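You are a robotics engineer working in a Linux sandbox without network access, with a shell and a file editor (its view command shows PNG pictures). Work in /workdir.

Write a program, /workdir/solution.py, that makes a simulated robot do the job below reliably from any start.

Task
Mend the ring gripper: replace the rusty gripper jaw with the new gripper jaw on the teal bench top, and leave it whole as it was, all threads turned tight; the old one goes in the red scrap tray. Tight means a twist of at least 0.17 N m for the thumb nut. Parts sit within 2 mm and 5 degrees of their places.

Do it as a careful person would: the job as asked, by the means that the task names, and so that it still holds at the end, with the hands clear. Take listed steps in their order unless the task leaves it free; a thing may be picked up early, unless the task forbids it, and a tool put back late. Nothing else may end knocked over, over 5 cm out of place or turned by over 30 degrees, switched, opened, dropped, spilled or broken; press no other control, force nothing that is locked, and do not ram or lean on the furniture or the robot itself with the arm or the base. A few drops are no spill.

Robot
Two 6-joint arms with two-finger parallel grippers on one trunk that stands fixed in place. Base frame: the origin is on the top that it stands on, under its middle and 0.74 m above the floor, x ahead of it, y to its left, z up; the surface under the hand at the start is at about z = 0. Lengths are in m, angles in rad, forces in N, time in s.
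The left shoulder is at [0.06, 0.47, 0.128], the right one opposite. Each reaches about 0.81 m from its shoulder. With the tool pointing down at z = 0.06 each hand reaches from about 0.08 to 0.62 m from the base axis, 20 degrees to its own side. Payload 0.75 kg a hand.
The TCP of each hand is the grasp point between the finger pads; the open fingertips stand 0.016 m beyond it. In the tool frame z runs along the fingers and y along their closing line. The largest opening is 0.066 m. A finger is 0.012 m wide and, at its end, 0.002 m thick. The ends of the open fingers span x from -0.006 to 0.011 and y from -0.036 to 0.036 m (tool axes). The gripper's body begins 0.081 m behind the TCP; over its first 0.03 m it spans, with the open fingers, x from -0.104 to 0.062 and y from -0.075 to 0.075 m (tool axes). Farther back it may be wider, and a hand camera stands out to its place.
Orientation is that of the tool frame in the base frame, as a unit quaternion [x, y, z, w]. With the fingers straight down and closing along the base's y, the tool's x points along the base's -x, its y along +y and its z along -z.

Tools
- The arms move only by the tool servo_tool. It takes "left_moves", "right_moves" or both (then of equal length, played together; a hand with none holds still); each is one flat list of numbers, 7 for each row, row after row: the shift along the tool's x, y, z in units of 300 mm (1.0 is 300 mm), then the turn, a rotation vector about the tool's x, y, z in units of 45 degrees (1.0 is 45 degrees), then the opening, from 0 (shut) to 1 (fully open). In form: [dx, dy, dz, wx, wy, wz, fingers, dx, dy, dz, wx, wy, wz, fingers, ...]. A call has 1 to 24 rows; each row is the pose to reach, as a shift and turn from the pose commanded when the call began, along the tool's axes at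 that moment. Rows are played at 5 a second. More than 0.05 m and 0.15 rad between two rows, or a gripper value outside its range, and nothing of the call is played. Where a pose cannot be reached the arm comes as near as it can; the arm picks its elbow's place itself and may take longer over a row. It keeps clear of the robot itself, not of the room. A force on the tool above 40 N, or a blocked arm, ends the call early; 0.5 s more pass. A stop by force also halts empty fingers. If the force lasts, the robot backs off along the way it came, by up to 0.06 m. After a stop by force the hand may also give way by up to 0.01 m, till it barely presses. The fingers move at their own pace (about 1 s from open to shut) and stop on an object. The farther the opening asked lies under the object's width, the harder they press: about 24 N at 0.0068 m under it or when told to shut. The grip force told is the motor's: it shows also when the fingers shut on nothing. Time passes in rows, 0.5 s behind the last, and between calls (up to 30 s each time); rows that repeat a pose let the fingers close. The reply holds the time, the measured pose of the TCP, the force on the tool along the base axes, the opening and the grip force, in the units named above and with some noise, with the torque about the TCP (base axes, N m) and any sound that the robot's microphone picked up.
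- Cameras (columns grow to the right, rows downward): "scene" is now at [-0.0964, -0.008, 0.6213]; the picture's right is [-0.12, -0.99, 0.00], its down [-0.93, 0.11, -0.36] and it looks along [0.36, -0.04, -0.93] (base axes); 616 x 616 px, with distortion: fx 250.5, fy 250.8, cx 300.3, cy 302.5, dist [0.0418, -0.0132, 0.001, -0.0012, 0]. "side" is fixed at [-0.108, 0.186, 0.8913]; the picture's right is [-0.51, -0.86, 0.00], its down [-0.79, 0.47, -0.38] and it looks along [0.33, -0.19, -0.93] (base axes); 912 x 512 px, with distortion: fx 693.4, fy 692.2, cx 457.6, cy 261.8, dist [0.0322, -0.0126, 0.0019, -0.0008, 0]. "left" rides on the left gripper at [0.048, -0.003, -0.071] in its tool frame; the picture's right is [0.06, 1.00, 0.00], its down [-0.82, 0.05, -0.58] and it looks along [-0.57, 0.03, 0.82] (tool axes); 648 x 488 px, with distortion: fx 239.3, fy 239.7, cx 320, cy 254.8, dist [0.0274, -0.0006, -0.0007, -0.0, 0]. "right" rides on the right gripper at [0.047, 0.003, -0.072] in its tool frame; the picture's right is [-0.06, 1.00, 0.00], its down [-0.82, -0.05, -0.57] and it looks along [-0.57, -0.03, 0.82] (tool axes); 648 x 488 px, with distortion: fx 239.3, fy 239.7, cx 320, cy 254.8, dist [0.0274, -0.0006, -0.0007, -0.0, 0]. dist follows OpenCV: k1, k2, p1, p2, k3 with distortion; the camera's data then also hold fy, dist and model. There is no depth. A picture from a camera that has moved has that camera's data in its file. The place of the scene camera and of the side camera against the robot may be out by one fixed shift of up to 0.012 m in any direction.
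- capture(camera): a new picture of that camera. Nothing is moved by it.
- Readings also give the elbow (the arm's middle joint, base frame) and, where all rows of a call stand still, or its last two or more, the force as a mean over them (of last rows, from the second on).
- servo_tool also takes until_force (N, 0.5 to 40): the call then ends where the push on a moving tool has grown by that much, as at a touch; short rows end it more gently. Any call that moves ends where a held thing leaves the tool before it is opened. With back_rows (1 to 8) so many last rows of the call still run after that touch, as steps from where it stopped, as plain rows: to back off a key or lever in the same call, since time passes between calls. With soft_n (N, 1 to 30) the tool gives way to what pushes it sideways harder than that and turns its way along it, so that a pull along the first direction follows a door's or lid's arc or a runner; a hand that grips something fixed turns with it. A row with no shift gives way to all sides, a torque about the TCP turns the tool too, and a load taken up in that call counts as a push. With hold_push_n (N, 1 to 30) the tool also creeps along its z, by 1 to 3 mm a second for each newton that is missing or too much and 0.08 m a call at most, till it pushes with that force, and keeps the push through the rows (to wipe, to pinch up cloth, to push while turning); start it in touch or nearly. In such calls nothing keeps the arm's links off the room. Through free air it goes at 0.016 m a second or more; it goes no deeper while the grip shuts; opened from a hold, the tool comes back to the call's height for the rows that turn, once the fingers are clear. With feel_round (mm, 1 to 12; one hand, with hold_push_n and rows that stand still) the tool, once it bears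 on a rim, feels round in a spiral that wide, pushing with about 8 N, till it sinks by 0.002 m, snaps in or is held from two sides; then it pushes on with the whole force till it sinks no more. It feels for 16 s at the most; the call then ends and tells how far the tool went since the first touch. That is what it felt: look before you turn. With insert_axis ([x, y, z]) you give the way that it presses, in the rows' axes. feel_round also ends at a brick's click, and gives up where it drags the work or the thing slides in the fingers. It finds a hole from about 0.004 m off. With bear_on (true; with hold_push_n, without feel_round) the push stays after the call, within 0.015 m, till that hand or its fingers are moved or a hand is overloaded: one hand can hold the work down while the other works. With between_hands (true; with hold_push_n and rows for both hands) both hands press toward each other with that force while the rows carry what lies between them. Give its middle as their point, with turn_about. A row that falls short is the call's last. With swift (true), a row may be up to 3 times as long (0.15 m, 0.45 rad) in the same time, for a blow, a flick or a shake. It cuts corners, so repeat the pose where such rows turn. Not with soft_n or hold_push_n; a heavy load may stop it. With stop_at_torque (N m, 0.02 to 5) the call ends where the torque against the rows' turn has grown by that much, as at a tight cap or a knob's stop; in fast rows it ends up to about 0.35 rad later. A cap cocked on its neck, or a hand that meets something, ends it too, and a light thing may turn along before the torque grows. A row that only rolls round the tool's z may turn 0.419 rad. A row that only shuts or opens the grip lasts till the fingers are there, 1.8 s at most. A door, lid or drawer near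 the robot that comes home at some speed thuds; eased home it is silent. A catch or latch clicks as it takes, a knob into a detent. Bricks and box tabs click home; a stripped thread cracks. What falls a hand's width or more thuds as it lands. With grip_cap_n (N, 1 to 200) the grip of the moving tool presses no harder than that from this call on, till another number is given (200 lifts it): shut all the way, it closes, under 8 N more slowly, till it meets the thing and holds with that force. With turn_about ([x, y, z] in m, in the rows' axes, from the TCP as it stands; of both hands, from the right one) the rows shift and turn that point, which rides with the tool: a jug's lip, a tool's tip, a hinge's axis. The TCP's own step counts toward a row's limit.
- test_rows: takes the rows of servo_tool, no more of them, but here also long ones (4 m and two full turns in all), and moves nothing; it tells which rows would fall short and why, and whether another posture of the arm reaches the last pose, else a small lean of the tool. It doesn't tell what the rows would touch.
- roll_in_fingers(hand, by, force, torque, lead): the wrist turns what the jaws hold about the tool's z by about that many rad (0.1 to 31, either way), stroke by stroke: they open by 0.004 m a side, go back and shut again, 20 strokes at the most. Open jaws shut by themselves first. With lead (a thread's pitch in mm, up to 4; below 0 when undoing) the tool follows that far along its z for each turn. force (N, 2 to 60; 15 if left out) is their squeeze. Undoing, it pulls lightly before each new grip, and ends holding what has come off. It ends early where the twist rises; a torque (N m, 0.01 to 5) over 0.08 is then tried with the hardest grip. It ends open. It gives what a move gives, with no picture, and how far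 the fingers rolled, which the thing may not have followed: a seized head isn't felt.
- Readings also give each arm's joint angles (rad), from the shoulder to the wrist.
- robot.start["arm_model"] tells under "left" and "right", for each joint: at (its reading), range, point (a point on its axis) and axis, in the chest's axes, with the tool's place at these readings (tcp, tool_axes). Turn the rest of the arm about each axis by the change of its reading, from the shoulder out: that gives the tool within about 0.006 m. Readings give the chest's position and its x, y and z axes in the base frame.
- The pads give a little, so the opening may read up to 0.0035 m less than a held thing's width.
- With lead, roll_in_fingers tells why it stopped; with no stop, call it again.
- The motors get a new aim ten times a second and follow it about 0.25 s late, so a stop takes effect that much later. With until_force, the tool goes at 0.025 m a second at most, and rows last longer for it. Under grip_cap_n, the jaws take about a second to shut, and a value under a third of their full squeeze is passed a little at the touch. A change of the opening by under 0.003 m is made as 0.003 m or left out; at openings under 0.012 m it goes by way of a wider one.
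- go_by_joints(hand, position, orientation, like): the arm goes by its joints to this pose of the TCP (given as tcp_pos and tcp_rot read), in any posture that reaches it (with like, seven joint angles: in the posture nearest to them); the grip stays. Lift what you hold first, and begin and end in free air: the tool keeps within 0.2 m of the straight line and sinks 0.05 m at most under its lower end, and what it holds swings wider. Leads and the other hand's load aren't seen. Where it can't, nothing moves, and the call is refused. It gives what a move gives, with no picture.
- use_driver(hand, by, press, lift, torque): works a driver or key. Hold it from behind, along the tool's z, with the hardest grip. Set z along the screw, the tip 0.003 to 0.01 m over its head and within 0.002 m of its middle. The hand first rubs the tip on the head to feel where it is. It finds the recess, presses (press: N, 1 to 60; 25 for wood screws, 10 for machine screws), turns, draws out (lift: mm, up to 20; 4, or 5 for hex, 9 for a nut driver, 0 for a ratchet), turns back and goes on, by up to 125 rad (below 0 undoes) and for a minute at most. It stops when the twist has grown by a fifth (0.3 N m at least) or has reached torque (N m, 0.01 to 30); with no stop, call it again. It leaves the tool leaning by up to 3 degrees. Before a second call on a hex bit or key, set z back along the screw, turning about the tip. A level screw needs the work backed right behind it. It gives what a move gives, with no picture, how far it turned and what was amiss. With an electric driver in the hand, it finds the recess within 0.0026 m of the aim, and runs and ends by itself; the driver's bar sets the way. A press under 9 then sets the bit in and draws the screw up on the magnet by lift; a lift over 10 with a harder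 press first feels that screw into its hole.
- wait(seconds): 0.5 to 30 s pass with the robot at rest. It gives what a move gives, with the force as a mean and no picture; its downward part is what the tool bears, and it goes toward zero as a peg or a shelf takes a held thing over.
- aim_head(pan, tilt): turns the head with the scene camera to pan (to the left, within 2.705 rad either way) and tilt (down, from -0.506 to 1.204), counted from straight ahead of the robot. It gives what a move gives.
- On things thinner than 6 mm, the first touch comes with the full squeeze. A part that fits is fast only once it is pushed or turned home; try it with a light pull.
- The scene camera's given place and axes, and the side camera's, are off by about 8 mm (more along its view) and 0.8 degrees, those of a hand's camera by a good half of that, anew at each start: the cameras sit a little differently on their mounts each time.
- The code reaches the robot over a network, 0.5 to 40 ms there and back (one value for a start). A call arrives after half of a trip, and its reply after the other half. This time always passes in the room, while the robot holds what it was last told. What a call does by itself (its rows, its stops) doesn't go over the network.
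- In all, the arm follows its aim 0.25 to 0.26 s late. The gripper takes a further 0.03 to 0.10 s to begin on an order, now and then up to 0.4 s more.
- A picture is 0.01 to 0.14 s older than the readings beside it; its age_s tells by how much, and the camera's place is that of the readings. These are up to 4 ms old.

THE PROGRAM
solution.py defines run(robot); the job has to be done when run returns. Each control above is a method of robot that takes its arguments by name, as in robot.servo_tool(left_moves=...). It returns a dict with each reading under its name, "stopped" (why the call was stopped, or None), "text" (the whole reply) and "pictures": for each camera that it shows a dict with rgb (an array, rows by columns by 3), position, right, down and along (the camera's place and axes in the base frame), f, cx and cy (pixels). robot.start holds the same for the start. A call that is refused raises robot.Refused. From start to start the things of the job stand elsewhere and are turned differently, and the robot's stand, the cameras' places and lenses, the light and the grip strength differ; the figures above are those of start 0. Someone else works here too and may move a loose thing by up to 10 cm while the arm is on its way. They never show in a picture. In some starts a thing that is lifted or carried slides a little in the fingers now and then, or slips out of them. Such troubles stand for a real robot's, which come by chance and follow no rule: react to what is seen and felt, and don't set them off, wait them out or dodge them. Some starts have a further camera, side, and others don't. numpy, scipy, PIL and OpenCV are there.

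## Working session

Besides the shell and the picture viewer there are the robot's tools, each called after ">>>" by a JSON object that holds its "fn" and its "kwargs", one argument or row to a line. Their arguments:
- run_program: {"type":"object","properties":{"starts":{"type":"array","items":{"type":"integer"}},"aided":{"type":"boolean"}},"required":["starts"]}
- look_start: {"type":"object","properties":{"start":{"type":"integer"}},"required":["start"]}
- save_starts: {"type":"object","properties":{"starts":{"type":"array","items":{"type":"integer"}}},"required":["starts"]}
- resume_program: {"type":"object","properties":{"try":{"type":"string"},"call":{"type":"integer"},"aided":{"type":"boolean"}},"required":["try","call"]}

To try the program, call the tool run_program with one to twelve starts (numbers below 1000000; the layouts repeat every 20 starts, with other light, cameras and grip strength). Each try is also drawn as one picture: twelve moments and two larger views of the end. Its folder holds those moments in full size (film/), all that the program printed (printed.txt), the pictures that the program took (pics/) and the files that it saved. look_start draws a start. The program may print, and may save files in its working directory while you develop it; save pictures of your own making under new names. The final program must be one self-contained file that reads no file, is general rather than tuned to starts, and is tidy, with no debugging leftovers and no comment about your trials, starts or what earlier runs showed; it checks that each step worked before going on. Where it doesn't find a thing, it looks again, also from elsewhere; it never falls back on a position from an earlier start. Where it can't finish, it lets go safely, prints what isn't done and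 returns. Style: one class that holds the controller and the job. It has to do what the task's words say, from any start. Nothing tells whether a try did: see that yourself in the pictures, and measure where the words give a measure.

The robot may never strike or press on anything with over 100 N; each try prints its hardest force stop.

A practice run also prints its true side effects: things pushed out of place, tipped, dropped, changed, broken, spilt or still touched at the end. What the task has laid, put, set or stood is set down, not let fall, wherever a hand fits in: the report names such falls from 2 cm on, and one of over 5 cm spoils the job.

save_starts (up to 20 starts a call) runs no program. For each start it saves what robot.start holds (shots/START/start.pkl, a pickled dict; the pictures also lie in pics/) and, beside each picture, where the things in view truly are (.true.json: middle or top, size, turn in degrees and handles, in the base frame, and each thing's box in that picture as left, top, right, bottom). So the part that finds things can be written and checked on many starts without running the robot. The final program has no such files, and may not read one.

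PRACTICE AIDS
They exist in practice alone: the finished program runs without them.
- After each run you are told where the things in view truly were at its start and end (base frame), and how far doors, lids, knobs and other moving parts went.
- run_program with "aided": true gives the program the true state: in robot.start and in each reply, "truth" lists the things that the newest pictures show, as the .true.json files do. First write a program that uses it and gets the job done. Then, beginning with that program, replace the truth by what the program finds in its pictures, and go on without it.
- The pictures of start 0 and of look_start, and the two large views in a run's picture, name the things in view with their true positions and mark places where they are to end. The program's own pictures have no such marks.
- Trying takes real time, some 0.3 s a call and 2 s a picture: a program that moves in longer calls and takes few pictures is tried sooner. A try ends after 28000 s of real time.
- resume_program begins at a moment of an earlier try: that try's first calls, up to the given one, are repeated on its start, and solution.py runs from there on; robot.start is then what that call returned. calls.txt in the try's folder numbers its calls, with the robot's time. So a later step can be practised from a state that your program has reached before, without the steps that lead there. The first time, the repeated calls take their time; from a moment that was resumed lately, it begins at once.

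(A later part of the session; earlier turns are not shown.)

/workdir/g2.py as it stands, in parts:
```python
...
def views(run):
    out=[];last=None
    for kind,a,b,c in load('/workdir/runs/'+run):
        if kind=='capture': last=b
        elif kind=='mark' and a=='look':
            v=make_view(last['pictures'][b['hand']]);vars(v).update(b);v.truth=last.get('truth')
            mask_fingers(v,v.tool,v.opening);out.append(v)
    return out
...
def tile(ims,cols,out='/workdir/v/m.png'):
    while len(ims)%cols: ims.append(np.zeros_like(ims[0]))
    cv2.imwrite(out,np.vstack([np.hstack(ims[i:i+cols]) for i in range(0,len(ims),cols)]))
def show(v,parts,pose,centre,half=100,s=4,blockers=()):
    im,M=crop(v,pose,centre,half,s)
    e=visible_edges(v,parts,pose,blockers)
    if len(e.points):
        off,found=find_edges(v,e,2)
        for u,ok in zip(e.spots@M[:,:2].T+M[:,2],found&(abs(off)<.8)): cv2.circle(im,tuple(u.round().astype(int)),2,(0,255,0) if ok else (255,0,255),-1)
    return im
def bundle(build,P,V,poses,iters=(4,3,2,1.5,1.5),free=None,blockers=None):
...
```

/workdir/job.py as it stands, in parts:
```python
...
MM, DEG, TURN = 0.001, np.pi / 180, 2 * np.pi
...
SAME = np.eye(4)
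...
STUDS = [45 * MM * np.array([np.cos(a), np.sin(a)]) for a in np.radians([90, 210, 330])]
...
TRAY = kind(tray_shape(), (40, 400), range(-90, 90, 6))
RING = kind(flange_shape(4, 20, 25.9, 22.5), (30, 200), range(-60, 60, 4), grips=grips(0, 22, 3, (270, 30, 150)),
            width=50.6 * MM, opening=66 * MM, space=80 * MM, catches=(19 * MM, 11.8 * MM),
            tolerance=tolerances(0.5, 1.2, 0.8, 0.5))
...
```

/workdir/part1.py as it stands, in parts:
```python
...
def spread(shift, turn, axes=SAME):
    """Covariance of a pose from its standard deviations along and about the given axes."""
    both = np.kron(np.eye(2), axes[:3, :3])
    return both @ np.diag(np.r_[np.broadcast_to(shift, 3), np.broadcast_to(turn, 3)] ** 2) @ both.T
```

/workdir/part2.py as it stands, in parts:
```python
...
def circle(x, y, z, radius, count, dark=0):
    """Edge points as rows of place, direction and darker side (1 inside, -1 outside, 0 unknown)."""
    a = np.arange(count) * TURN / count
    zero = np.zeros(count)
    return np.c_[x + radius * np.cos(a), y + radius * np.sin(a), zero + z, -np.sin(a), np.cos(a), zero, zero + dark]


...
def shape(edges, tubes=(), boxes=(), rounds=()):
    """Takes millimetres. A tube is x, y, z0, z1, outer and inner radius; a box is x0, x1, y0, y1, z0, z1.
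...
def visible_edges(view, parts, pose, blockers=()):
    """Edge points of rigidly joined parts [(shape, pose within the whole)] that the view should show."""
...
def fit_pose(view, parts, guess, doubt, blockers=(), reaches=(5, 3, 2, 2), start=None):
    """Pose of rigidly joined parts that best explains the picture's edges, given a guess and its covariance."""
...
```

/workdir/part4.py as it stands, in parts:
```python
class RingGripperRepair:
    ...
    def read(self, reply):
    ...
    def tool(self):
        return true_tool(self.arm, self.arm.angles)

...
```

View /workdir/start0/pics/000_scene.png

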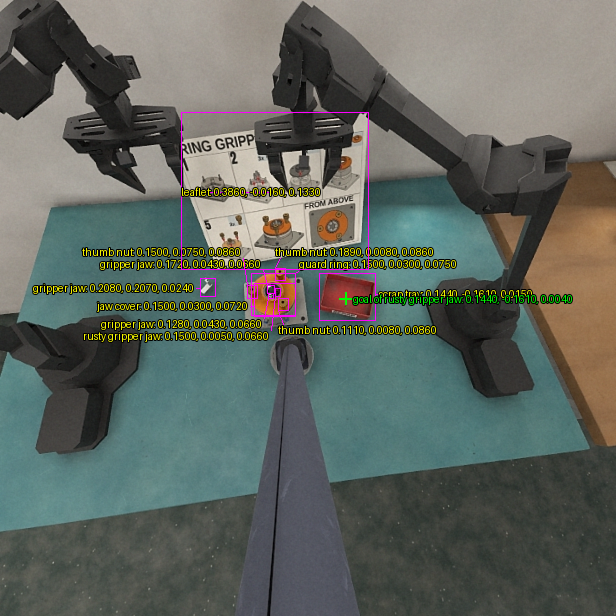

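```bash
cd /workdir && ls runs | tail -30 && cat dev.py | head -70 && cat ed.py && cat mock.py | head -60
```

```text
015_start2
015_start3
015_start5
015_start6
015_start7
015_start8
016_start0
016_start2
017_start2
017_start7
018_start2
018_start7
019_start7
020_start7
021_start13
021_start2
021_start8
021_start9
022_start0
022_start1
022_start10
022_start13
022_start14
022_start2
022_start3
022_start4
022_start5
022_start6
022_start8
022_start9
"""Development helpers (logging proxy, kinematics)."""
import numpy as np, pickle, time
from scipy.spatial.transform import Rotation as Rot

class Log:
    def __init__(s, robot):
        s._r = robot; s.start = robot.start; s.Refused = robot.Refused
        s.f = open('log.pkl', 'wb'); s.n = 0; s.note = None
        pickle.dump(('start', {}, robot.start, None), s.f)
    def mark(s, kind, data):
        pickle.dump(('mark', kind, data, None), s.f); s.f.flush()
    def __getattr__(s, name):
        fn = getattr(s._r, name)
        def call(**kw):
            r = fn(**kw); s.n += 1
            pickle.dump((name, kw, r, s.note), s.f); s.f.flush()
            return r
        return call

def load(path):
    out = []
    with open(path + '/log.pkl', 'rb') as f:
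        while True:
            try: out.append(pickle.load(f))
            except EOFError: return out

IDX = [0, 1, 3, 4, 5, 6]
class Kin:
    def __init__(s, start, h):
        m = start['arm_model'][h]
        s.q0 = np.array(m['at'])[IDX]; s.pt = np.array(m['point'])[IDX] + start['chest position']
        s.ax = np.array(m['axis'])[IDX]; s.ax /= np.linalg.norm(s.ax, axis=1)[:, None]
        s.T0 = np.eye(4); s.T0[:3, :3] = Rot.from_matrix(np.array(m['tool_axes']).T).as_matrix(); s.T0[:3, 3] = np.array(m['tcp']) + start['chest position']
    def fk(s, q, jac=False):
        T = np.eye(4); A = []; P = []
        for i in range(6):
            A.append(T[:3, :3] @ s.ax[i]); P.append(T[:3, :3] @ s.pt[i] + T[:3, 3])
            E = np.eye(4); E[:3, :3] = Rot.from_rotvec(s.ax[i] * (q[i] - s.q0[i])).as_matrix(); E[:3, 3] = s.pt[i] - E[:3, :3] @ s.pt[i]
            T = T @ E
        T = T @ s.T0
        if not jac: return T
        A = np.array(A)
        return T, np.vstack([np.cross(A, T[:3, 3] - np.array(P)).T, A.T])
    def ik(s, T, q):
        q = np.array(q, float)
        for _ in range(50):
            F, J = s.fk(q, True)
            e = np.r_[T[:3, 3] - F[:3, 3], Rot.from_matrix(T[:3, :3] @ F[:3, :3].T).as_rotvec()]
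            d = np.linalg.solve(J.T @ J + 1e-6 * np.eye(6), J.T @ e)
            q += d * min(1, 0.3 / max(1e-9, np.abs(d).max()))
            if np.abs(d).max() < 1e-7: break
        return q

def pose(r, h):
    T = np.eye(4); T[:3, :3] = Rot.from_quat(r[h + '_tcp_rot']).as_matrix(); T[:3, 3] = r[h + '_tcp_pos']; return T
def down(p, yaw, pitch=0.0):
    T = np.eye(4); T[:3, 3] = p
    T[:3, :3] = Rot.from_euler('z', yaw).as_matrix() @ Rot.from_euler('y', -pitch).as_matrix() @ np.diag([-1., 1, -1]); return T

class Drv:
    def __init__(s, robot):
        s.r = Log(robot); s.last = robot.start; s.grip = {'left': 1., 'right': 1.}
        s.kin = {h: Kin(robot.start, h) for h in s.grip}
        s.cmd = {h: pose(robot.start, h) for h in s.grip}
    def q(s, h): return np.array(s.last[h + '_joint angles'])[IDX]
    def rows(s, h, Ts, **kw):
        rows = []
        for T in Ts:
            D = np.linalg.inv(s.cmd[h]) @ T
            rows += list(D[:3, 3] / 0.3) + list(Rot.from_matrix(D[:3, :3]).as_rotvec() / (np.pi / 4)) + [s.grip[h]]
def edit(f,pairs):
    p=open(f).read()
    for a,b in pairs:
        if isinstance(a,tuple):
            i=p.index(a[0]);j=p.index(a[1],i);p=p[:i]+b+p[j:]
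        else:
            assert a in p,a
            p=p.replace(a,b)
    open(f,'w').write(p)
"""offline planning check with the true layouts"""
from devjob import *
import json,sys
class R:
    Refused=KeyError
    def __init__(s,n): s.start=pickle.load(open(f'shots/{n}/start.pkl','rb'))
    def capture(s,camera): return s.start
def world(n):
    j=RingGripperRepair(R(n));j.survey()
    T=json.load(open(f'shots/{n}/pics/000_scene.true.json'))['things'];t=T[0]
    j.new_jaw.pose=standing(*t['centre'][:2],0,t['yaw']*DEG);j.new_jaw.state='loose'
    j.arm=min(j.arms,key=lambda arm: norm(arm.points[0,:2]-j.fixture[:2,3]))
    return j
if __name__=='__main__':
  for n in range(20):
    t0=time.time();j=world(n)
    out=f'{n} {j.fixture[:2,3]*1e3} {j.arm.hand[0]} spans '+str([int(np.degrees(np.diff(j.wrist_span(u))[0])) for u in j.nuts])
    H=lambda hs,k:''.join(a.hand[0]+str([i for i,g in enumerate(k.grips) if g is gr][0]) for a,gr in hs)
    for u in j.nuts: u.state='lost'
    out+=' ring '+H(j.holds(j.ring),RING)
    j.ring.state=j.cover.state='lost'
    jaw=j.jaws[2];goals=[j.tray.pose@standing(x*MM,0,TRAY_FLOOR,yaw) for x in (0,25,-25) for yaw in np.arange(8)*TURN/8]
    out+=' slot '+H(j.holds(jaw),JAW)+' tray '+H(j.holds(jaw,goals),JAW)+' new '+H(j.holds(j.new_jaw),JAW)
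    out+=f' view {j.viewpoint(j.new_jaw.pose[:3,3]) is not None} free {len(j.free_places(.045))} {len(j.free_places(.08))}'
    print(out,round(time.time()-t0,1))
```

```bash
cd /workdir && grep -n -A32 "== put the rusty" runs/022_start0/trace.txt | cut -c1-220 | head -70
```

```text
228: 329  456.8 == put the rusty jaw in the tray
229- 329  456.8 > scrap
230- 329  456.8  > bring rusty jaw .
231- 329  456.8   > fetch rusty jaw .
232- 329  456.8    > travel [240.  451.1 290. ]
233- 330  461.4    > calibrate
234- 330  461.4     > travel [139.5 -30.1 190. ]
235- 332  465.6     look#30 loc=True 0.78/554 corr [ 5.6 -4.1  0.3 -1.4 -1.2 -2.4]
236- 332  465.6     > travel [146.6   9.3 170. ]
237- 334  468.8     look#31 loc=True 0.79/575 corr [-1.3 -0.5 -0.4 -0.4 -0.2 -0.1]
238- 334  468.8     > travel [146.6   9.3 160. ]
239- 336  474.5     look#32 loc=True 0.78/548 corr [ 0.1  0.1 -0.5  0.1 -0.2 -0.1]
240- 336  474.5     > travel [127.1 -99.  150. ]
241- 338  477.4     look#33 loc=True 0.70/449 corr [ 0.3  0.3  0.7 -0.1  0.2  0.1]
242- 339  478.8    > travel [150.  10. 116.]
243- 342  481.0    look#34 loc=True 0.76/410 corr [ 0.   0.  -0.5  0.1 -0.1 -0.1]
244- 348  485.9    look#35 loc=True 0.69/295 corr [-0.  -0.3 -0.1  0.  -0.  -0.1]
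245- 351  489.6    look#36 loc=True 0.71/183 corr [-0.1  0.3  0.1 -0.  -0.   0. ]
246-                 load 0.82/68x2 held [ 6.7  0.1 24.4] tilt [-1.2  0.2] to seat [-1.4 -1.  18.  -2.   0.2 -0. ] true-est [ 0.3 -0.3  1. ] yaw -90.0 tilt 1
247- 351  489.6  > travel [ 144.1 -167.2   76.7]
248- 356  498.4  look#37 loc=False 0.00/0 corr [ 0.  0.  0. -0. -0.  0.]
249-               load 0.96/79x2 held [ 6.8  0.1 24.1] tilt [-0.6  0.2] true-est [-0.8  0.4  0.2] yaw 116.0 tilt 1
250- 356  498.4  > follow . scrap tray
251- 356  498.4   accept scrap tray True 1.00/36 [ 0.6  0.8 -0.7 -0.   0.4 -0. ] at [  -8.1 -189.7   -2.4    0.5    0.5   70.7] true-est [-0.1 -1.2  2.4] yaw -109.0 tilt 0
252- 356  498.4  > set_down [ 142.2 -160.7    1.6]
253- 360  502.9   > land 0.005803
254- 361  503.6    dip 2.2 moved [ 0.2 -0.5 -1.2] F [-2.1 -6.4  4.7] sag [ 0. -1. -3.  3.  1. -4.] fr 17
255- 362  504.3    dip 3.6 moved [ 0.2 -0.5 -1.2] F [-3.2 -8.3  6.2] sag [ 0. -1. -3.  3.  1. -4.] fr 17
256- 363  505.1    dip 5.1 moved [ 0.2 -0.4 -1.3] F [-3.2 -9.1  9. ] sag [ 0. -1. -3.  3.  1. -4.] fr 17
257- 363  505.1    < True
258- 364  505.1  look#38 loc=False 0.00/0 corr [ 0.  0.  0. -0.  0. -0.]
259-               load 0.85/70x2 held [ 6.9  0.2 23.8] tilt [-0.5  0.1] true-est [-0.9  0.8  0.1] yaw 116.0 tilt 0
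260- 364  505.1  > follow . scrap tray
```

```bash
cd /workdir && for s in 0 1 2 3 4 5 6 8 9 10 13 14; do echo "-- $s"; grep "accept scrap" runs/022_start$s/trace.txt | head -5 | cut -c1-200; done
```

```text
-- 0
   3    6.5    accept scrap tray True 0.78/82  at [  -8.7 -190.5   -1.8    0.2    0.2   70.8] 
 356  498.4   accept scrap tray True 1.00/36 [ 0.6  0.8 -0.7 -0.   0.4 -0. ] at [  -8.1 -189.7   -2.4    0.5    0.5   70.7] true-est [-0.1 -1.2  2.4] yaw -109.0 tilt 0
 364  505.1   accept scrap tray False 1.00/24 [ 0.6 -0.9  1.3 -0.4  0.   0.1] at [  -7.4 -190.6   -1.1    0.2    0.7   70.9] 
 364  505.1   accept scrap tray False 0.62/10 [12.3 29.9  2.5 -0.1 -0.6 -0.1] at [   4.3 -159.8    0.    -0.     0.    70.7] 
 368  513.5    accept scrap tray False 0.45/22 [-13.1 -37.    3.9  -0.1  -0.6   0. ] at [ -21.2 -226.7    1.4    0.     0.    70.8] 
-- 1
   3    6.5    accept scrap tray True 0.73/77  at [ -42.2 -318.9   -0.3   -0.    -0.1  -99.6] 
 358  489.2   accept scrap tray True 0.97/33 [ 2.4  1.6  0.2 -0.1  0.2 -0.6] at [ -39.8 -317.3   -0.1   -0.2   -0.  -100.2] true-est [-0.1  1.3  0.1] yaw -100.0 tilt 0
 369  497.6   accept scrap tray False 1.00/21 [ 0.   0.9 -0.4 -0.1 -0.1 -0.1] at [ -39.8 -316.4   -0.5   -0.2   -0.2 -100.4] 
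 369  497.6   accept scrap tray False 1.00/16 [ -6.3 -33.8  -0.3  -0.1  -0.1  -0.1] at [ -46.1 -351.1   -0.4   -0.2   -0.2 -100.4] 
 372  502.7    accept scrap tray False 0.31/19 [10.5 -9.7 -0.4  0.2  0.2 10.8] at [ -29.3 -327.1   -0.5   -0.2    0.3  -89.4] 
-- 2
   3    6.2    accept scrap tray True 0.68/71  at [ -36.1 -214.5   -1.6    0.4    0.5  -71.6] 
-- 3
   3    3.5    accept scrap tray True 0.70/73  at [ -42.3 -204.5   -1.    -0.     0.4   58.6] 
 345  466.4   accept scrap tray True 1.00/36 [ 0.1 -1.8  1.8  0.3 -0.3  0.1] at [ -42.2 -206.3    0.8    0.1    0.1   58.7] true-est [ 0.4 -0.4 -0.8] yaw -121.0 tilt 0
 357  475.7   accept scrap tray False 0.96/22 [-0.  -1.2 -0.9  0.1 -0.   0.2] at [ -42.3 -207.5   -0.1    0.2   -0.    58.9] 
 357  475.7   accept scrap tray False 0.94/17 [20.9 33.  -0.9  0.7 -0.6 -0.6] at [ -21.3 -173.3   -0.1    0.4   -0.8   58.1] 
 360  480.7    accept scrap tray False 0.37/22 [  5.2 -17.1   0.7  -0.1  -0.3  17.9] at [ -37.  -223.3    1.5   -0.2   -0.1   76.7] 
-- 4
   3    6.9    accept scrap tray True 0.74/78  at [   2.8 -196.5   -0.8   -0.1   -0.1 -102.6] 
 362  492.3   accept scrap tray True 1.00/39 [ 1.1 -0.6 -1.7  0.2  0.1 -1. ] at [   3.9 -197.1   -2.5   -0.1    0.2 -103.6] true-est [ 1.5 -0.9  2.5] yaw -104.0 tilt 0
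 371  499.4   accept scrap tray False 1.00/21 [ 0.5  0.6  0.6 -0.   0.  -0.2] at [   4.4 -196.5   -1.9   -0.1    0.2 -103.8] 
 371  499.4   accept scrap tray False 1.00/17 [ -7.  -33.4   2.3   0.3  -0.3  -0.5] at [  -3.1 -230.5   -0.1    0.4    0.3 -104. ] 
 374  502.5    accept scrap tray False 0.44/21 [ -8.6 -40.2   3.   -0.1  -0.2  -0. ] at [  -4.6 -237.3    0.5    0.    -0.  -103.6] 
-- 5
   3    4.2    accept scrap tray True 0.74/78  at [ -29.4 -268.2   -1.8   -0.1    0.4  -76.5] 
 397  535.1   accept scrap tray True 0.98/44 [ 0.2  0.3  1.3 -0.3  0.  -0.3] at [ -29.2 -268.    -0.5   -0.3    0.2  -76.8] true-est [1.  0.9 0.5] yaw -77.0 tilt 0
 405  541.3   accept scrap tray False 0.88/21 [ 0.7  0.1  0.2 -0.  -0.1  0.1] at [ -28.5 -267.8   -0.3   -0.3    0.1  -76.7] 
 405  541.3   accept scrap tray False 0.95/19 [ 11.2 -44.5   0.3   0.4  -0.3  -0.2] at [ -18.  -312.4   -0.2    0.2    0.2  -77. ] 
 408  545.4    accept scrap tray True 0.59/38 [  4.7 -17.3  -0.7   0.3  -0.8  -0.2] at [ -24.5 -285.2   -1.2    0.5   -0.3  -77. ] true-est [-3.5 18.3  1.2] yaw -77.0 tilt 0
-- 6
   3    6.3    accept scrap tray True 0.79/83  at [-112.6 -294.    -2.     0.7    0.2  -74.6] 
 365  508.5   accept scrap tray True 1.00/28 [ 1.6  1.2 -1.2 -0.4 -0.1 -0.4] at [-111.  -292.8   -3.2    0.4   -0.2  -75. ] true-est [0.4 0.2 3.2] yaw -75.0 tilt 0
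 375  516.5   accept scrap tray False 0.95/19 [0.  1.7 0.7 0.6 0.5 0.9] at [-110.9 -291.1   -2.5    0.6    0.6  -74.1] 
 375  516.5   accept scrap tray False 1.00/14 [  9.5 -29.4   3.2  -0.5   0.3   0. ] at [-101.5 -322.3    0.    -0.2   -0.2  -75. ] 
 378  520.5    accept scrap tray False 0.43/29 [ 11.1 -41.2   2.9   0.   -0.2   0.2] at [ -99.9 -334.1   -0.3    0.6   -0.3  -74.8] 
-- 8
   3    2.9    accept scrap tray True 0.88/92  at [ -35.5 -213.8   -2.6    0.     0.    83.5] 
 451  566.7   accept scrap tray True 0.93/39 [ 1.2  0.3  0.5 -0.6  0.7 -0.3] at [ -34.3 -213.5   -2.1    0.1    1.    83.3] true-est [-0.9 -1.   2.1] yaw -97.0 tilt 0
 460  573.6   accept scrap tray True 1.00/28 [ 0.3 -0.2  1.1  0.2 -0.3 -0.1] at [ -34.  -213.7   -1.     0.     0.6   83.2] true-est [-1.1 -0.7  1. ] yaw -97.0 tilt 0
-- 9
   3    6.3    accept scrap tray True 0.80/84  at [ -16.6 -257.2   -1.7   -0.9    0.2  -94.7] 
 387  528.2   accept scrap tray True 1.00/31 [-1.7 -0.4 -0.5  0.3 -0.   0.2] at [ -18.3 -257.5   -2.2   -0.7    0.4  -94.5] true-est [ 2.2 -0.5  2.2] yaw -94.0 tilt 0
 396  535.8   accept scrap tray False 1.00/22 [ 0.3 -0.5  0.7  0.3 -0.3 -0.2] at [ -18.  -258.    -1.5   -0.3    0.5  -94.8] 
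 396  535.8   accept scrap tray False 1.00/15 [ -1.7 -38.2   2.3  -0.4  -0.7   0.3] at [ -20.  -295.8    0.1   -0.4   -0.4  -94.2] 
 399  539.5    accept scrap tray False 0.54/35 [-15.1 -13.1   2.    0.4   0.  -90. ] at [ -33.5 -270.6   -0.2   -0.    -1.5  175.5] 
-- 10
   3    6.7    accept scrap tray True 0.78/82  at [ -19.3 -230.    -1.9    0.4    0.3  -63.7] 
 360  486.1   accept scrap tray True 0.95/37 [ 0.6 -0.9 -1.  -0.2 -0.  -0. ] at [ -18.6 -230.9   -2.9    0.2    0.2  -63.7] true-est [0.6 2.  2.9] yaw -64.0 tilt 0
 368  492.5   accept scrap tray False 0.86/19 [-0.2  4.5  0.4  0.3 -0.1  0.1] at [ -18.9 -226.3   -2.5    0.5    0.3  -63.6] 
 368  492.5   accept scrap tray False 0.94/17 [ 19.8 -36.    3.4  -0.3  -0.1  -0.1] at [   1.2 -266.9    0.5   -0.    -0.1  -63.8] 
 371  497.1    accept scrap tray False 0.54/35 [ 10.1 -18.1   1.8  -0.4   0.2  -0. ] at [  -8.5 -249.    -1.1   -0.2    0.1  -63.7] 
-- 13
   3    6.7    accept scrap tray True 0.69/72  at [ -93.1 -156.9   -1.1    0.4   -0.1  -58.7] 
 342  473.1   accept scrap tray True 1.00/29 [ 0.6  0.4 -3.  -0.1 -0.1  1.6] at [ -92.4 -156.4   -4.2    0.4   -0.2  -57.1] true-est [1.6 0.4 4.2] yaw -57.0 tilt 0
 350  480.2   accept scrap tray False 1.00/22 [-0.2  1.4  1.2 -0.1 -0.2 -0. ] at [ -92.7 -155.1   -3.     0.3   -0.4  -57.1] 
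 350  480.2   accept scrap tray False 1.00/18 [ 11.3 -13.6   3.4  -0.4   0.2   0. ] at [ -81.2 -170.    -0.8   -0.1   -0.2  -57.1] 
 354  489.3    accept scrap tray False 0.46/22 [-20.8  33.6   4.4  -0.2   0.4   0.1] at [-113.3 -122.8    0.3   -0.    -0.   -56.9] 
-- 14
   3    6.2    accept scrap tray True 0.70/74  at [  62.  -287.4   -1.9    0.7    0.1   82.9] 
 353  522.4   accept scrap tray True 1.00/26 [-1.3  0.4 -0.4 -0.2  0.  -0.8] at [  60.7 -287.1   -2.3    0.6    0.3   82.1] true-est [ 1.3 -0.3  2.3] yaw -98.0 tilt 0
 363  530.3   accept scrap tray False 0.90/19 [-0.  -0.8  1.   0.1 -0.2  0.1] at [  60.7 -287.9   -1.3    0.5   -0.    82.1] 
 363  530.3   accept scrap tray False 0.88/15 [ 6.3 33.3  2.7  0.1 -0.6  0. ] at [  67.  -253.8    0.4    0.3   -0.3   82.1] 
 367  538.9    accept scrap tray False 0.52/33 [-17.1 -12.9   2.3  -1.1  -0.6 -90. ] at [  43.6 -300.    -0.    -0.5    0.    -7.9] 
```

```bash
cd /workdir && cat > an31.py <<'E'
from g2 import *
ims=[]
for run,ns in (('022_start0',(37,38,39)),('022_start9',(-4,-3,-2))):
    V=views(run)
    if ns[0]<0:
        import re
        t=open(f'runs/{run}/trace.txt').read();i=t.index('> follow . scrap tray');n=int(re.findall(r'look#(\d+)',t[:i])[-1]);ns=(n,n+1,n+2)
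    for n in ns:
        v=V[n];tp=[t for t in V[ns[0]].things if t[0]=='scrap tray'][0][2]
        im=np.ascontiguousarray(v.rgb[...,::-1]).copy()
        e=visible_edges(v,[(TRAY.form,SAME)],tp)
        for u in e.spots: cv2.circle(im,tuple(u.round().astype(int)),2,(0,255,0),-1)
        ims.append(im)
tile(ims,3)
E
python an31.py
```

```text
(no output)
```

View /workdir/v/m.png

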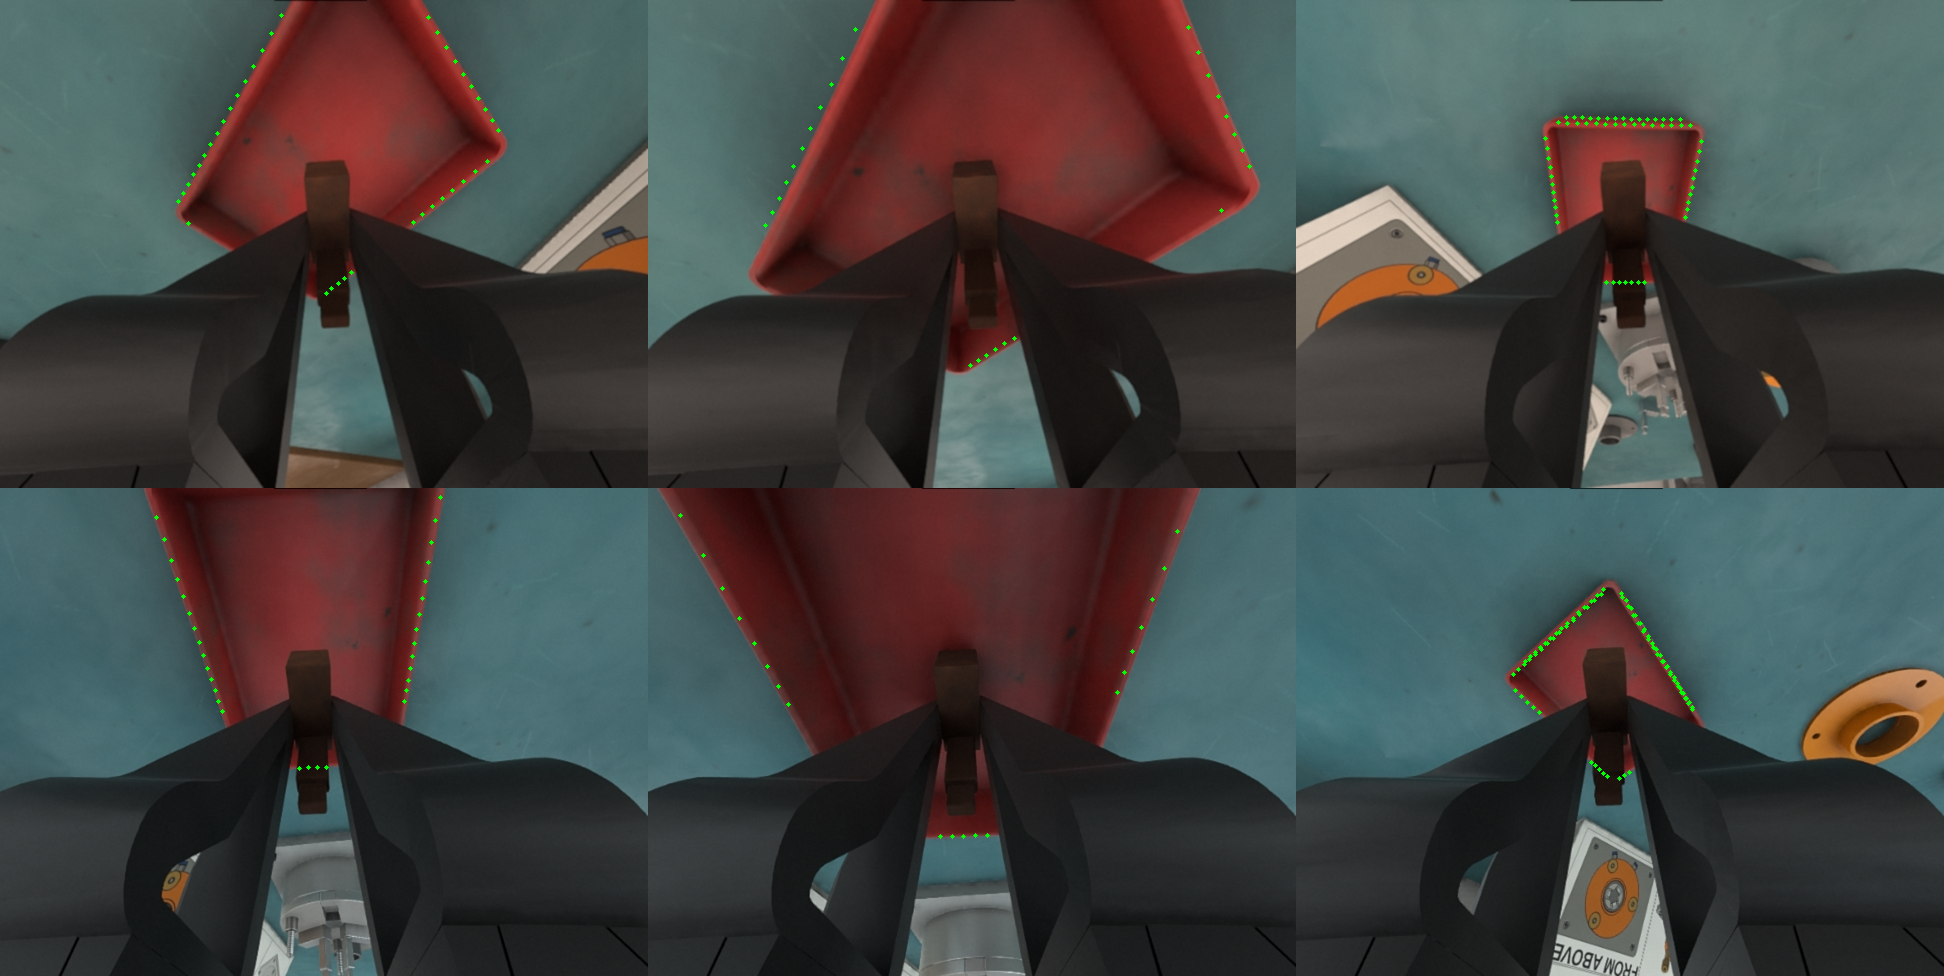

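```bash
cd /workdir && awk '/== take off the guard ring/,/== take off the jaw cover/' runs/022_start8/trace.txt | grep -v " dip \|> land\|< True" | cut -c1-210 | head -30;  awk '/== fit the guard ring/,0' runs/022_start8/trace.txt | grep -v " dip \|> land\|< True" | cut -c1-210 | head -32
```

```text
 362  458.3 == take off the guard ring
 362  458.3 > take_off guard ring
 362  458.3  > fetch guard ring
 363  459.8   > travel [ 98.2  77.9 137. ]
 366  466.3   look#19 loc=True 0.89/538 corr [-0.1 -0.3  0.2 -0.1 -0.1  0.1]
 372  471.1   look#20 loc=True 0.84/401 corr [-0.5  0.2 -0.   0.1  0.1 -0. ]
 375  475.1   look#21 loc=True 0.74/198 corr [ 0.4  0.2  0.2 -0.3 -0.1 -0. ]
                load 0.76/116x2 held [ 2.9 -0.1 21.7] tilt [ 0.  -0.1] to seat [-0.5 -0.3 23.3 -0.  -0.2 -0.3] true-est [ 0.5  0.3 -0.3] yaw -90.0 tilt 0
 375  475.1  > put_aside guard ring
 375  475.1   > travel [-129.9  137.1   71.7]
 379  480.1   look#22 loc=False 0.82/9 corr [ 0.  0.  0.  0. -0.  0.]
                load 0.80/123x2 held [ 3.  -0.1 21.7] tilt [-0.  -0.1] true-est [-0.2 -0.4  1.8] yaw -90.0 tilt 0
 379  480.1   > set_down [-130.  140.    0.]
 388  487.4   > leave guard ring
 392  490.9    look#23 loc=False 0.00/0 corr [ 0.  0.  0. -0. -0.  0.]
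 392  490.9    > follow . guard ring
 392  490.9     accept guard ring True 0.96/193 [-0.5 -0.7  0.   0.1  0.1 -0. ] at [-226.7   58.7   -1.5    0.1   -0.1    0.1] true-est [ 0.2 -0.8  1.5] yaw -90.0 tilt 0
 392  490.9 == True 30 calls 28 s
 392  490.9 == take off the jaw cover
 580  694.4 == fit the guard ring
 580  694.4 > fit guard ring
 580  694.4  > bring guard ring .
 580  694.4   > fetch guard ring .
 580  694.4    > travel [-128.6  136.5   70.5]
 583  698.7    look#61 loc=False 0.75/9 corr [ 0.  0.  0.  0. -0.  0.]
 583  698.7    > follow . guard ring
 583  698.7     accept guard ring True 0.98/205 [-0.3 -0.   0.9  0.2  0.1 -0.1] at [-227.    58.7   -0.6    0.3    0.    -0. ] true-est [ 0.5 -0.7  0.6] yaw -90.0 tilt 0
 589  703.5    look#62 loc=False 0.00/0 corr [ 0.  0.  0.  0.  0. -0.]
 589  703.5    > follow . guard ring
 589  703.5     accept guard ring True 0.87/165 [ 0.4 -0.4  0.1 -0.1 -0.  -0.1] at [-226.6   58.3   -0.5    0.2    0.    -0.1] true-est [ 0.  -0.3  0.5] yaw -90.0 tilt 0
 593  708.3    look#63 loc=False 0.00/0 corr [ 0.  0.  0. -0. -0.  0.]
                 load 0.86/130x2 held [ 2.8 -0.2 20.5] tilt [0.3 0.6] true-est [ 0.1 -0.4  0.4] yaw -90.0 tilt 1
 593  708.3  > insert guard ring [98.1 80.9 65. ]
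 593  708.3   > travel [ 98.1  78.  125.5]
 596  712.7   look#64 loc=True 0.85/206 corr [-0.3  0.3  0.1 -0.  -0.  -0. ]
                load 0.79/120x2 held [ 3.2 -0.1 22.3] tilt [-0.  0.] to seat [-3.7 -0.7 40.9 -0.2 -0.5  1.8] true-est [ 0.8 -0.4  0.1] yaw -93.0 tilt 1
 598  714.8   > line_up [98.1 80.9 84. ]
 599  714.8    look#65 loc=True 0.79/204 corr [-0.1 -0.3  0.3 -0.2  0.  -0. ]
                 load 0.78/118x2 held [ 3.2 -0.1 22.2] tilt [-0.  0.] to seat [ 0.5 -0.7 23.  -0.6 -0.1  0.9] true-est [ 0.5 -0.4 -0. ] yaw -95.0 tilt 0
 602  716.5    look#66 loc=True 0.77/205 corr [ 0.2 -0.1 -0.3 -0.1  0.   0. ]
                 load 0.79/120x2 held [ 3.2 -0.  22.2] tilt [-0.   0.1] to seat [-0.2 -0.3 21.4 -0.5 -0.1  1.5] true-est [ 0.2  0.2 -0.4] yaw -97.0 tilt 0
 605  718.0    look#67 loc=True 0.77/202 corr [ 0.2  0.2  0.1  0.1 -0.1  0. ]
                 load 0.79/119x2 held [ 3.2 -0.  22.2] tilt [-0.   0.1] to seat [-0.1 -0.4 22.5 -0.7 -0.1  0.1] true-est [ 0.1  0.3 -0.5] yaw -98.0 tilt 1
 609  721.2    < False
 610  722.1   > line_up [98.1 80.9 76.8]
 611  722.1    look#68 loc=True 0.77/219 corr [-0.2 -0.1  0.2  0.   0.   0. ]
                 load 0.82/113x2 held [ 3.2 -0.  22.3] tilt [0.1 0. ] to seat [-0.2 -0.1 14.  -0.4 -0.1 -0.1] true-est [ 0.2 -0.  -0. ] yaw -98.0 tilt 0
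 617  726.5   > line_up [98.1 80.9 76.8]
 618  726.5    look#69 loc=True 0.79/213 corr [ 0.2  0.  -0.3  0.   0.  -0. ]
                 load 0.78/119x2 held [ 3.1 -0.  22.2] tilt [0.2 0. ] to seat [-0.  -0.7 16.8 -0.6 -0.1 -0.6] true-est [ 0.  -0.5  0.2] yaw -98.0 tilt 1
 623  729.5    look#70 loc=True 0.77/219 corr [-0.2  0.2 -0.2  0.  -0.1  0. ]
```

```bash
cd /workdir && cat > an31.py <<'E'
from g2 import *
V=views('022_start8');ims=[]
for n in (63,64,65,67):
    v=V[n];tp=[t for t in v.things if t[0]=='guard ring'][0][2]
    ims.append(show(v,[(RING.form,SAME)],tp,(0,30,4),130,3))
tile(ims,2)
E
python an31.py
```

```text
(no output)
```

View /workdir/v/m.png

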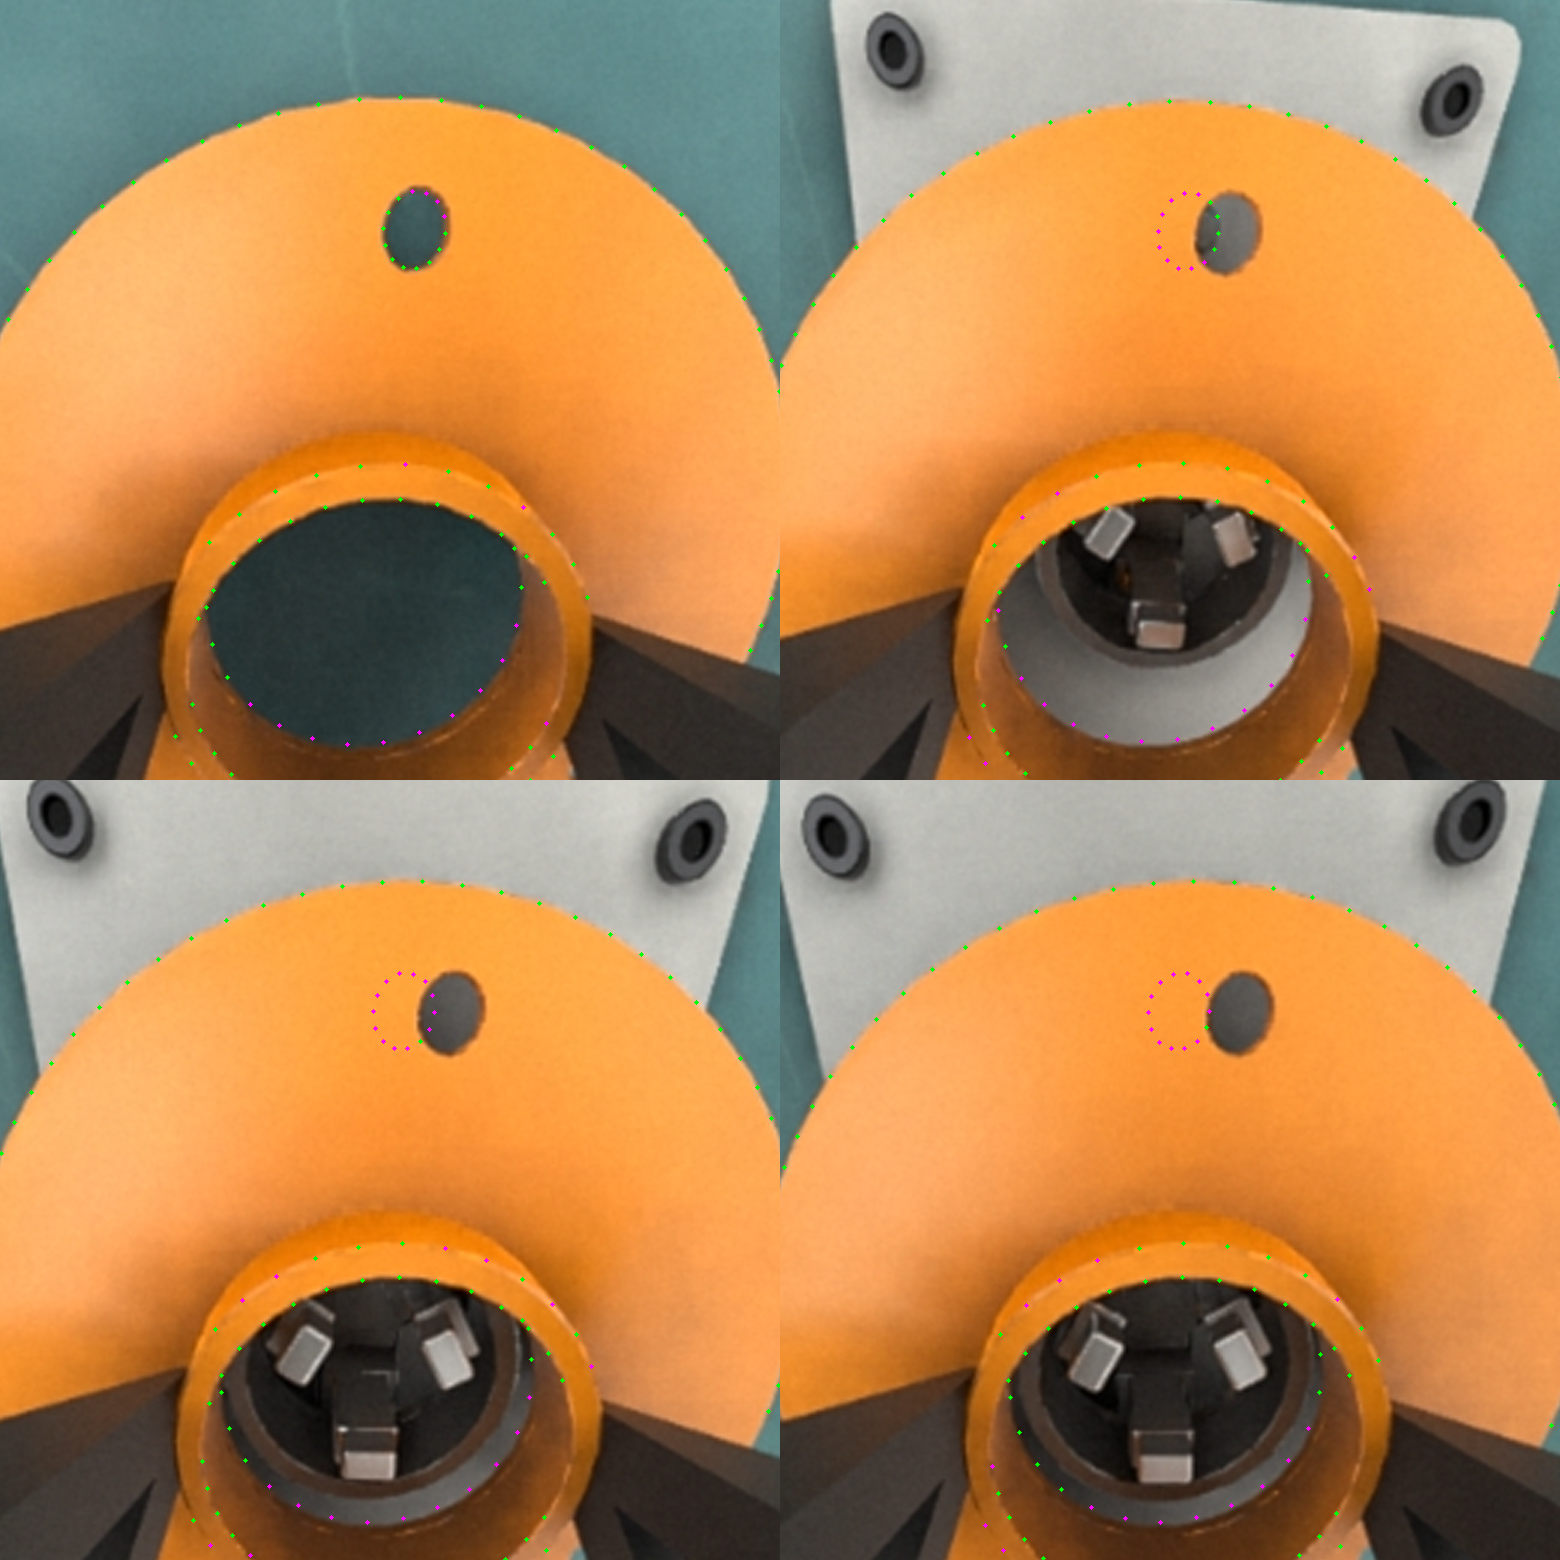

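```bash
cd /workdir && cat > an32.py <<'E'
from g2 import *
import sys
def flange(P):
    t,h=P['t'],P['h']
    return shape([circle(0,0,h,P['bore'],36),circle(0,0,h,P['collar'],36),circle(0,0,P['zb'],P['low'],24)]
      +[circle(x,y,t,P['hole'],24) for x,y in np.array(STUDS)/MM*P['R']/45],
      tubes=[(0,0,0,t,55,P['low']),(0,0,0,h,P['collar'],P['bore'])],rounds=[(0,0,0,t,P['out'])])
for name,P in (('guard ring',dict(t=4,h=20,bore=22.5,collar=25.9,low=22.8,zb=0,hole=3.2,R=45,out=55)),('jaw cover',dict(t=5,h=24,bore=18.25,collar=21.8,low=18.25,zb=0,hole=3.2,R=45,out=55))):
    VV=[]
    for run in ('022_start0','022_start3','022_start6','022_start9','022_start8','020_start7'):
        for v in views(run):
            for t in v.things:
                if t[0]==name and t[1] in('held','loose','home') and norm(t[2][:3,3]-v.tool[:3,3])<.09 and not(run=='022_start8' and v.n>63) and (t[1]!='home' or norm(t[2][:2,3]-v.tool[:2,3])<.01): VV.append((v,t[2],t[1]))
    VV=[x for x in VV if x[2]!='home'][:45]
    V=[x[0] for x in VV];poses=[x[1] for x in VV]
    for it in range(3):
        fits=[fit_pose(v,[(flange(P),SAME)],p,spread(1*MM,1*DEG),reaches=(3,2,2)) for v,p in zip(V,poses)];poses=[f.pose for f in fits]
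        P=bundle(flange,P,V,poses,iters=(2.5,1.5),free=['bore','collar','low','hole','R','out'])
    print(name,len(V),np.round([f.share for f in fits],2))
E
python an32.py
```

```text
bore=22.45(0.01) collar=26.02(0.01) low=23.09(0.91) hole=3.31(0.01) R=45.13(0.01) out=54.99(0.00) inl 0.93 5920
bore=22.45(0.01) collar=26.04(0.01) low=23.09(0.91) hole=3.31(0.01) R=45.14(0.01) out=54.99(0.00) inl 0.93 5917
bore=22.45(0.01) collar=26.04(0.01) low=23.09(0.91) hole=3.31(0.01) R=45.14(0.01) out=54.99(0.00) inl 0.93 5914
guard ring 36 [0.94 0.89 0.99 0.83 0.92 0.91 0.92 0.93 0.99 0.9  0.9  0.95 0.88 0.89 0.97 0.96 0.94 0.93 0.9  0.95 0.97 0.96 0.93 0.94 0.89 0.92 0.93 0.93 0.91 0.91 0.91 0.91 0.93 0.9  0.88 0.87]
bore=18.33(0.01) collar=21.94(0.01) low=18.99(0.91) hole=3.32(0.01) R=45.10(0.01) out=54.97(0.00) inl 0.9 5482
bore=18.34(0.01) collar=21.99(0.01) low=18.99(0.91) hole=3.37(0.01) R=45.12(0.01) out=54.97(0.00) inl 0.91 5495
bore=18.35(0.01) collar=22.01(0.01) low=18.99(0.91) hole=3.39(0.01) R=45.14(0.01) out=54.96(0.00) inl 0.91 5495
jaw cover 35 [0.86 0.79 0.95 0.78 0.9  0.86 0.86 0.88 0.91 0.84 0.86 0.9  0.89 0.85 0.94 0.92 0.9  0.89 0.87 0.92 0.85 0.83 0.8  0.86 0.79 0.94 0.96 0.9  0.89 0.89 0.84 0.87 0.87 0.87 0.76]
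```

```bash
cd /workdir && for r in 021_start13 021_start2 022_start2 022_start10 022_start13 022_start14 022_start8; do echo "--- $r"; grep -n -B7 -A3 -m1 "slipped out\|left the tool" runs/$r/trace.txt | cut -c1-190; done
```

```text
--- 021_start13
224- 329  439.0   > fetch rusty jaw .
225- 330  440.8    > travel [300.9  61.2 120. ]
226- 333  447.2    look#30 loc=True 0.79/444 corr [ 0.1  0.2 -0.1 -0.1 -0.1 -0.1]
227- 339  452.1    look#31 loc=True 0.70/316 corr [ 0.2 -0.4  0.   0.1  0.   0. ]
228- 343  456.5    look#32 loc=True 0.84/243 corr [-0.2  0.1 -0.6 -0.1 -0.1  0.1]
229-                 load 0.59/51x9 held [ 7.  -0.6 30.4] tilt [5.3 2.1] to seat [-1.1 -0.4 17.9  5.5 -1.9  2.6] true-est [-0.2  0.2  0.2] yaw -90.0 tilt 7
230- 343  456.5  > travel [203.4 -68.2  82.5]
231: 344  458.6   !! stopped in row 2 (left hand): the held thing left the tool; the commanded pose is now the measured one
232- 344  458.6   TROUBLE Trouble('the rusty jaw slipped out of the fingers')
233- 346  460.6 > scrap
234- 346  460.6  > find rusty jaw
--- 021_start2
220- 345  466.7 == put the rusty jaw in the tray
221- 345  466.7 > scrap
222- 345  466.7  > bring rusty jaw .
223- 345  466.7   > fetch rusty jaw .
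224- 346  468.3    > travel [251.2 -88.1 120. ]
225- 348  469.6    look#30 loc=True 0.73/412 corr [ 0.1  0.  -0.4 -0.1 -0.1  0.1]
226- 354  474.8    look#31 loc=True 0.65/295 corr [-0.2 -0.1  0.2  0.2 -0.1 -0. ]
227: 357  479.5    !! stopped in row 9 (right hand): the held thing left the tool; the commanded pose is now the measured one
228- 357  479.5    TROUBLE Trouble('the rusty jaw slipped out of the fingers')
229- 359  481.6 > scrap
230- 359  481.6  > find rusty jaw
--- 022_start2
91- 156  231.1   > comes_off thumb nut 2
92- 157  231.8    dip -8.0 moved [-0.1  0.  -0.3] F [  7.1  18.1 -10. ] sag [  1. -14.  -3.   8.  -3.  -7.] fr 19
93- 157  231.8    < False
94- 164  242.2   roll 5.76 tq 0.0 w 0.0205  tool [-0.5 -1.1 36.6]
95- 164  242.2   > comes_off thumb nut 2
96- 165  243.0    dip -8.0 moved [-0.6  0.2 10.5] F [ 1.6  4.1 -4.7] sag [ -0. -14.  -3.  10.  -2.  -7.] fr 19
97- 165  243.0    < True
98: 166  245.6   !! stopped in row 7 (right hand): the held thing left the tool; the commanded pose is now the measured one
99- 166  245.6   TROUBLE Trouble('the thumb nut 2 slipped out of the fingers')
100- 168  247.7 > take_off thumb nut 2
101- 168  247.7  > find thumb nut 2
--- 022_start10
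--- 022_start13
47-  75  120.0    dip -8.0 moved [ 0.3 -0.3  7.6] F [  8.3 -12.    0.2] sag [-1. -7.  4.  4. -4. -1.] fr 18
48-  75  120.0    < True
49-  77  121.7   look#6 loc=True 0.78/489 corr [ 0.2 -0.1  0.   0.   0.1  0.1]
50-                load 0.85/40x2 held [ 0.3  0.2 29.3] tilt [ 0.9 -0.3] to seat [ 0.1 -1.6 37.8 -0.5  0.6  0.5] true-est [-0.3  0.5  0.2] yaw 66.0 tilt 1
51-  77  121.7  > put_aside thumb nut 1
52-  77  121.7   > travel [179.2  79.8  79.3]
53-  80  132.3    !! heard: thud
54:  80  132.3    !! stopped in row 17 (left hand): the held thing left the tool; the commanded pose is now the measured one
55-  80  132.3    TROUBLE Trouble('the thumb nut 1 slipped out of the fingers')
56-  82  134.5 > take_off thumb nut 1
57-  82  134.5  > find thumb nut 1
--- 022_start14
151- 253  392.7   > comes_off thumb nut 3
152- 254  393.4    dip -8.0 moved [0.2 0.1 6.5] F [ 0.   0.3 -6.8] sag [ -3. -15.   5.   9.  -3.  -8.] fr 21
153- 254  393.4    < True
154- 256  395.2   look#16 loc=True 0.85/350 corr [ 0.3 -0.4  0.5 -0.1  0.1 -0. ]
155-                load 0.84/41x2 held [ 1.4  0.2 28.7] tilt [-0.3 -0. ] to seat [-0.7  0.  37.9  0.5 -1.1  0.3] true-est [0.  0.6 0.1] yaw 60.0 tilt 1
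156- 256  395.2  > put_aside thumb nut 3
157- 256  395.2   > travel [  89.  -150.8   78.7]
158: 257  397.2    !! stopped in row 5 (right hand): the held thing left the tool; the commanded pose is now the measured one
159- 257  397.2    TROUBLE Trouble('the thumb nut 3 slipped out of the fingers')
160- 259  399.8 > take_off thumb nut 3
161- 259  399.8  > find thumb nut 3
--- 022_start8
```

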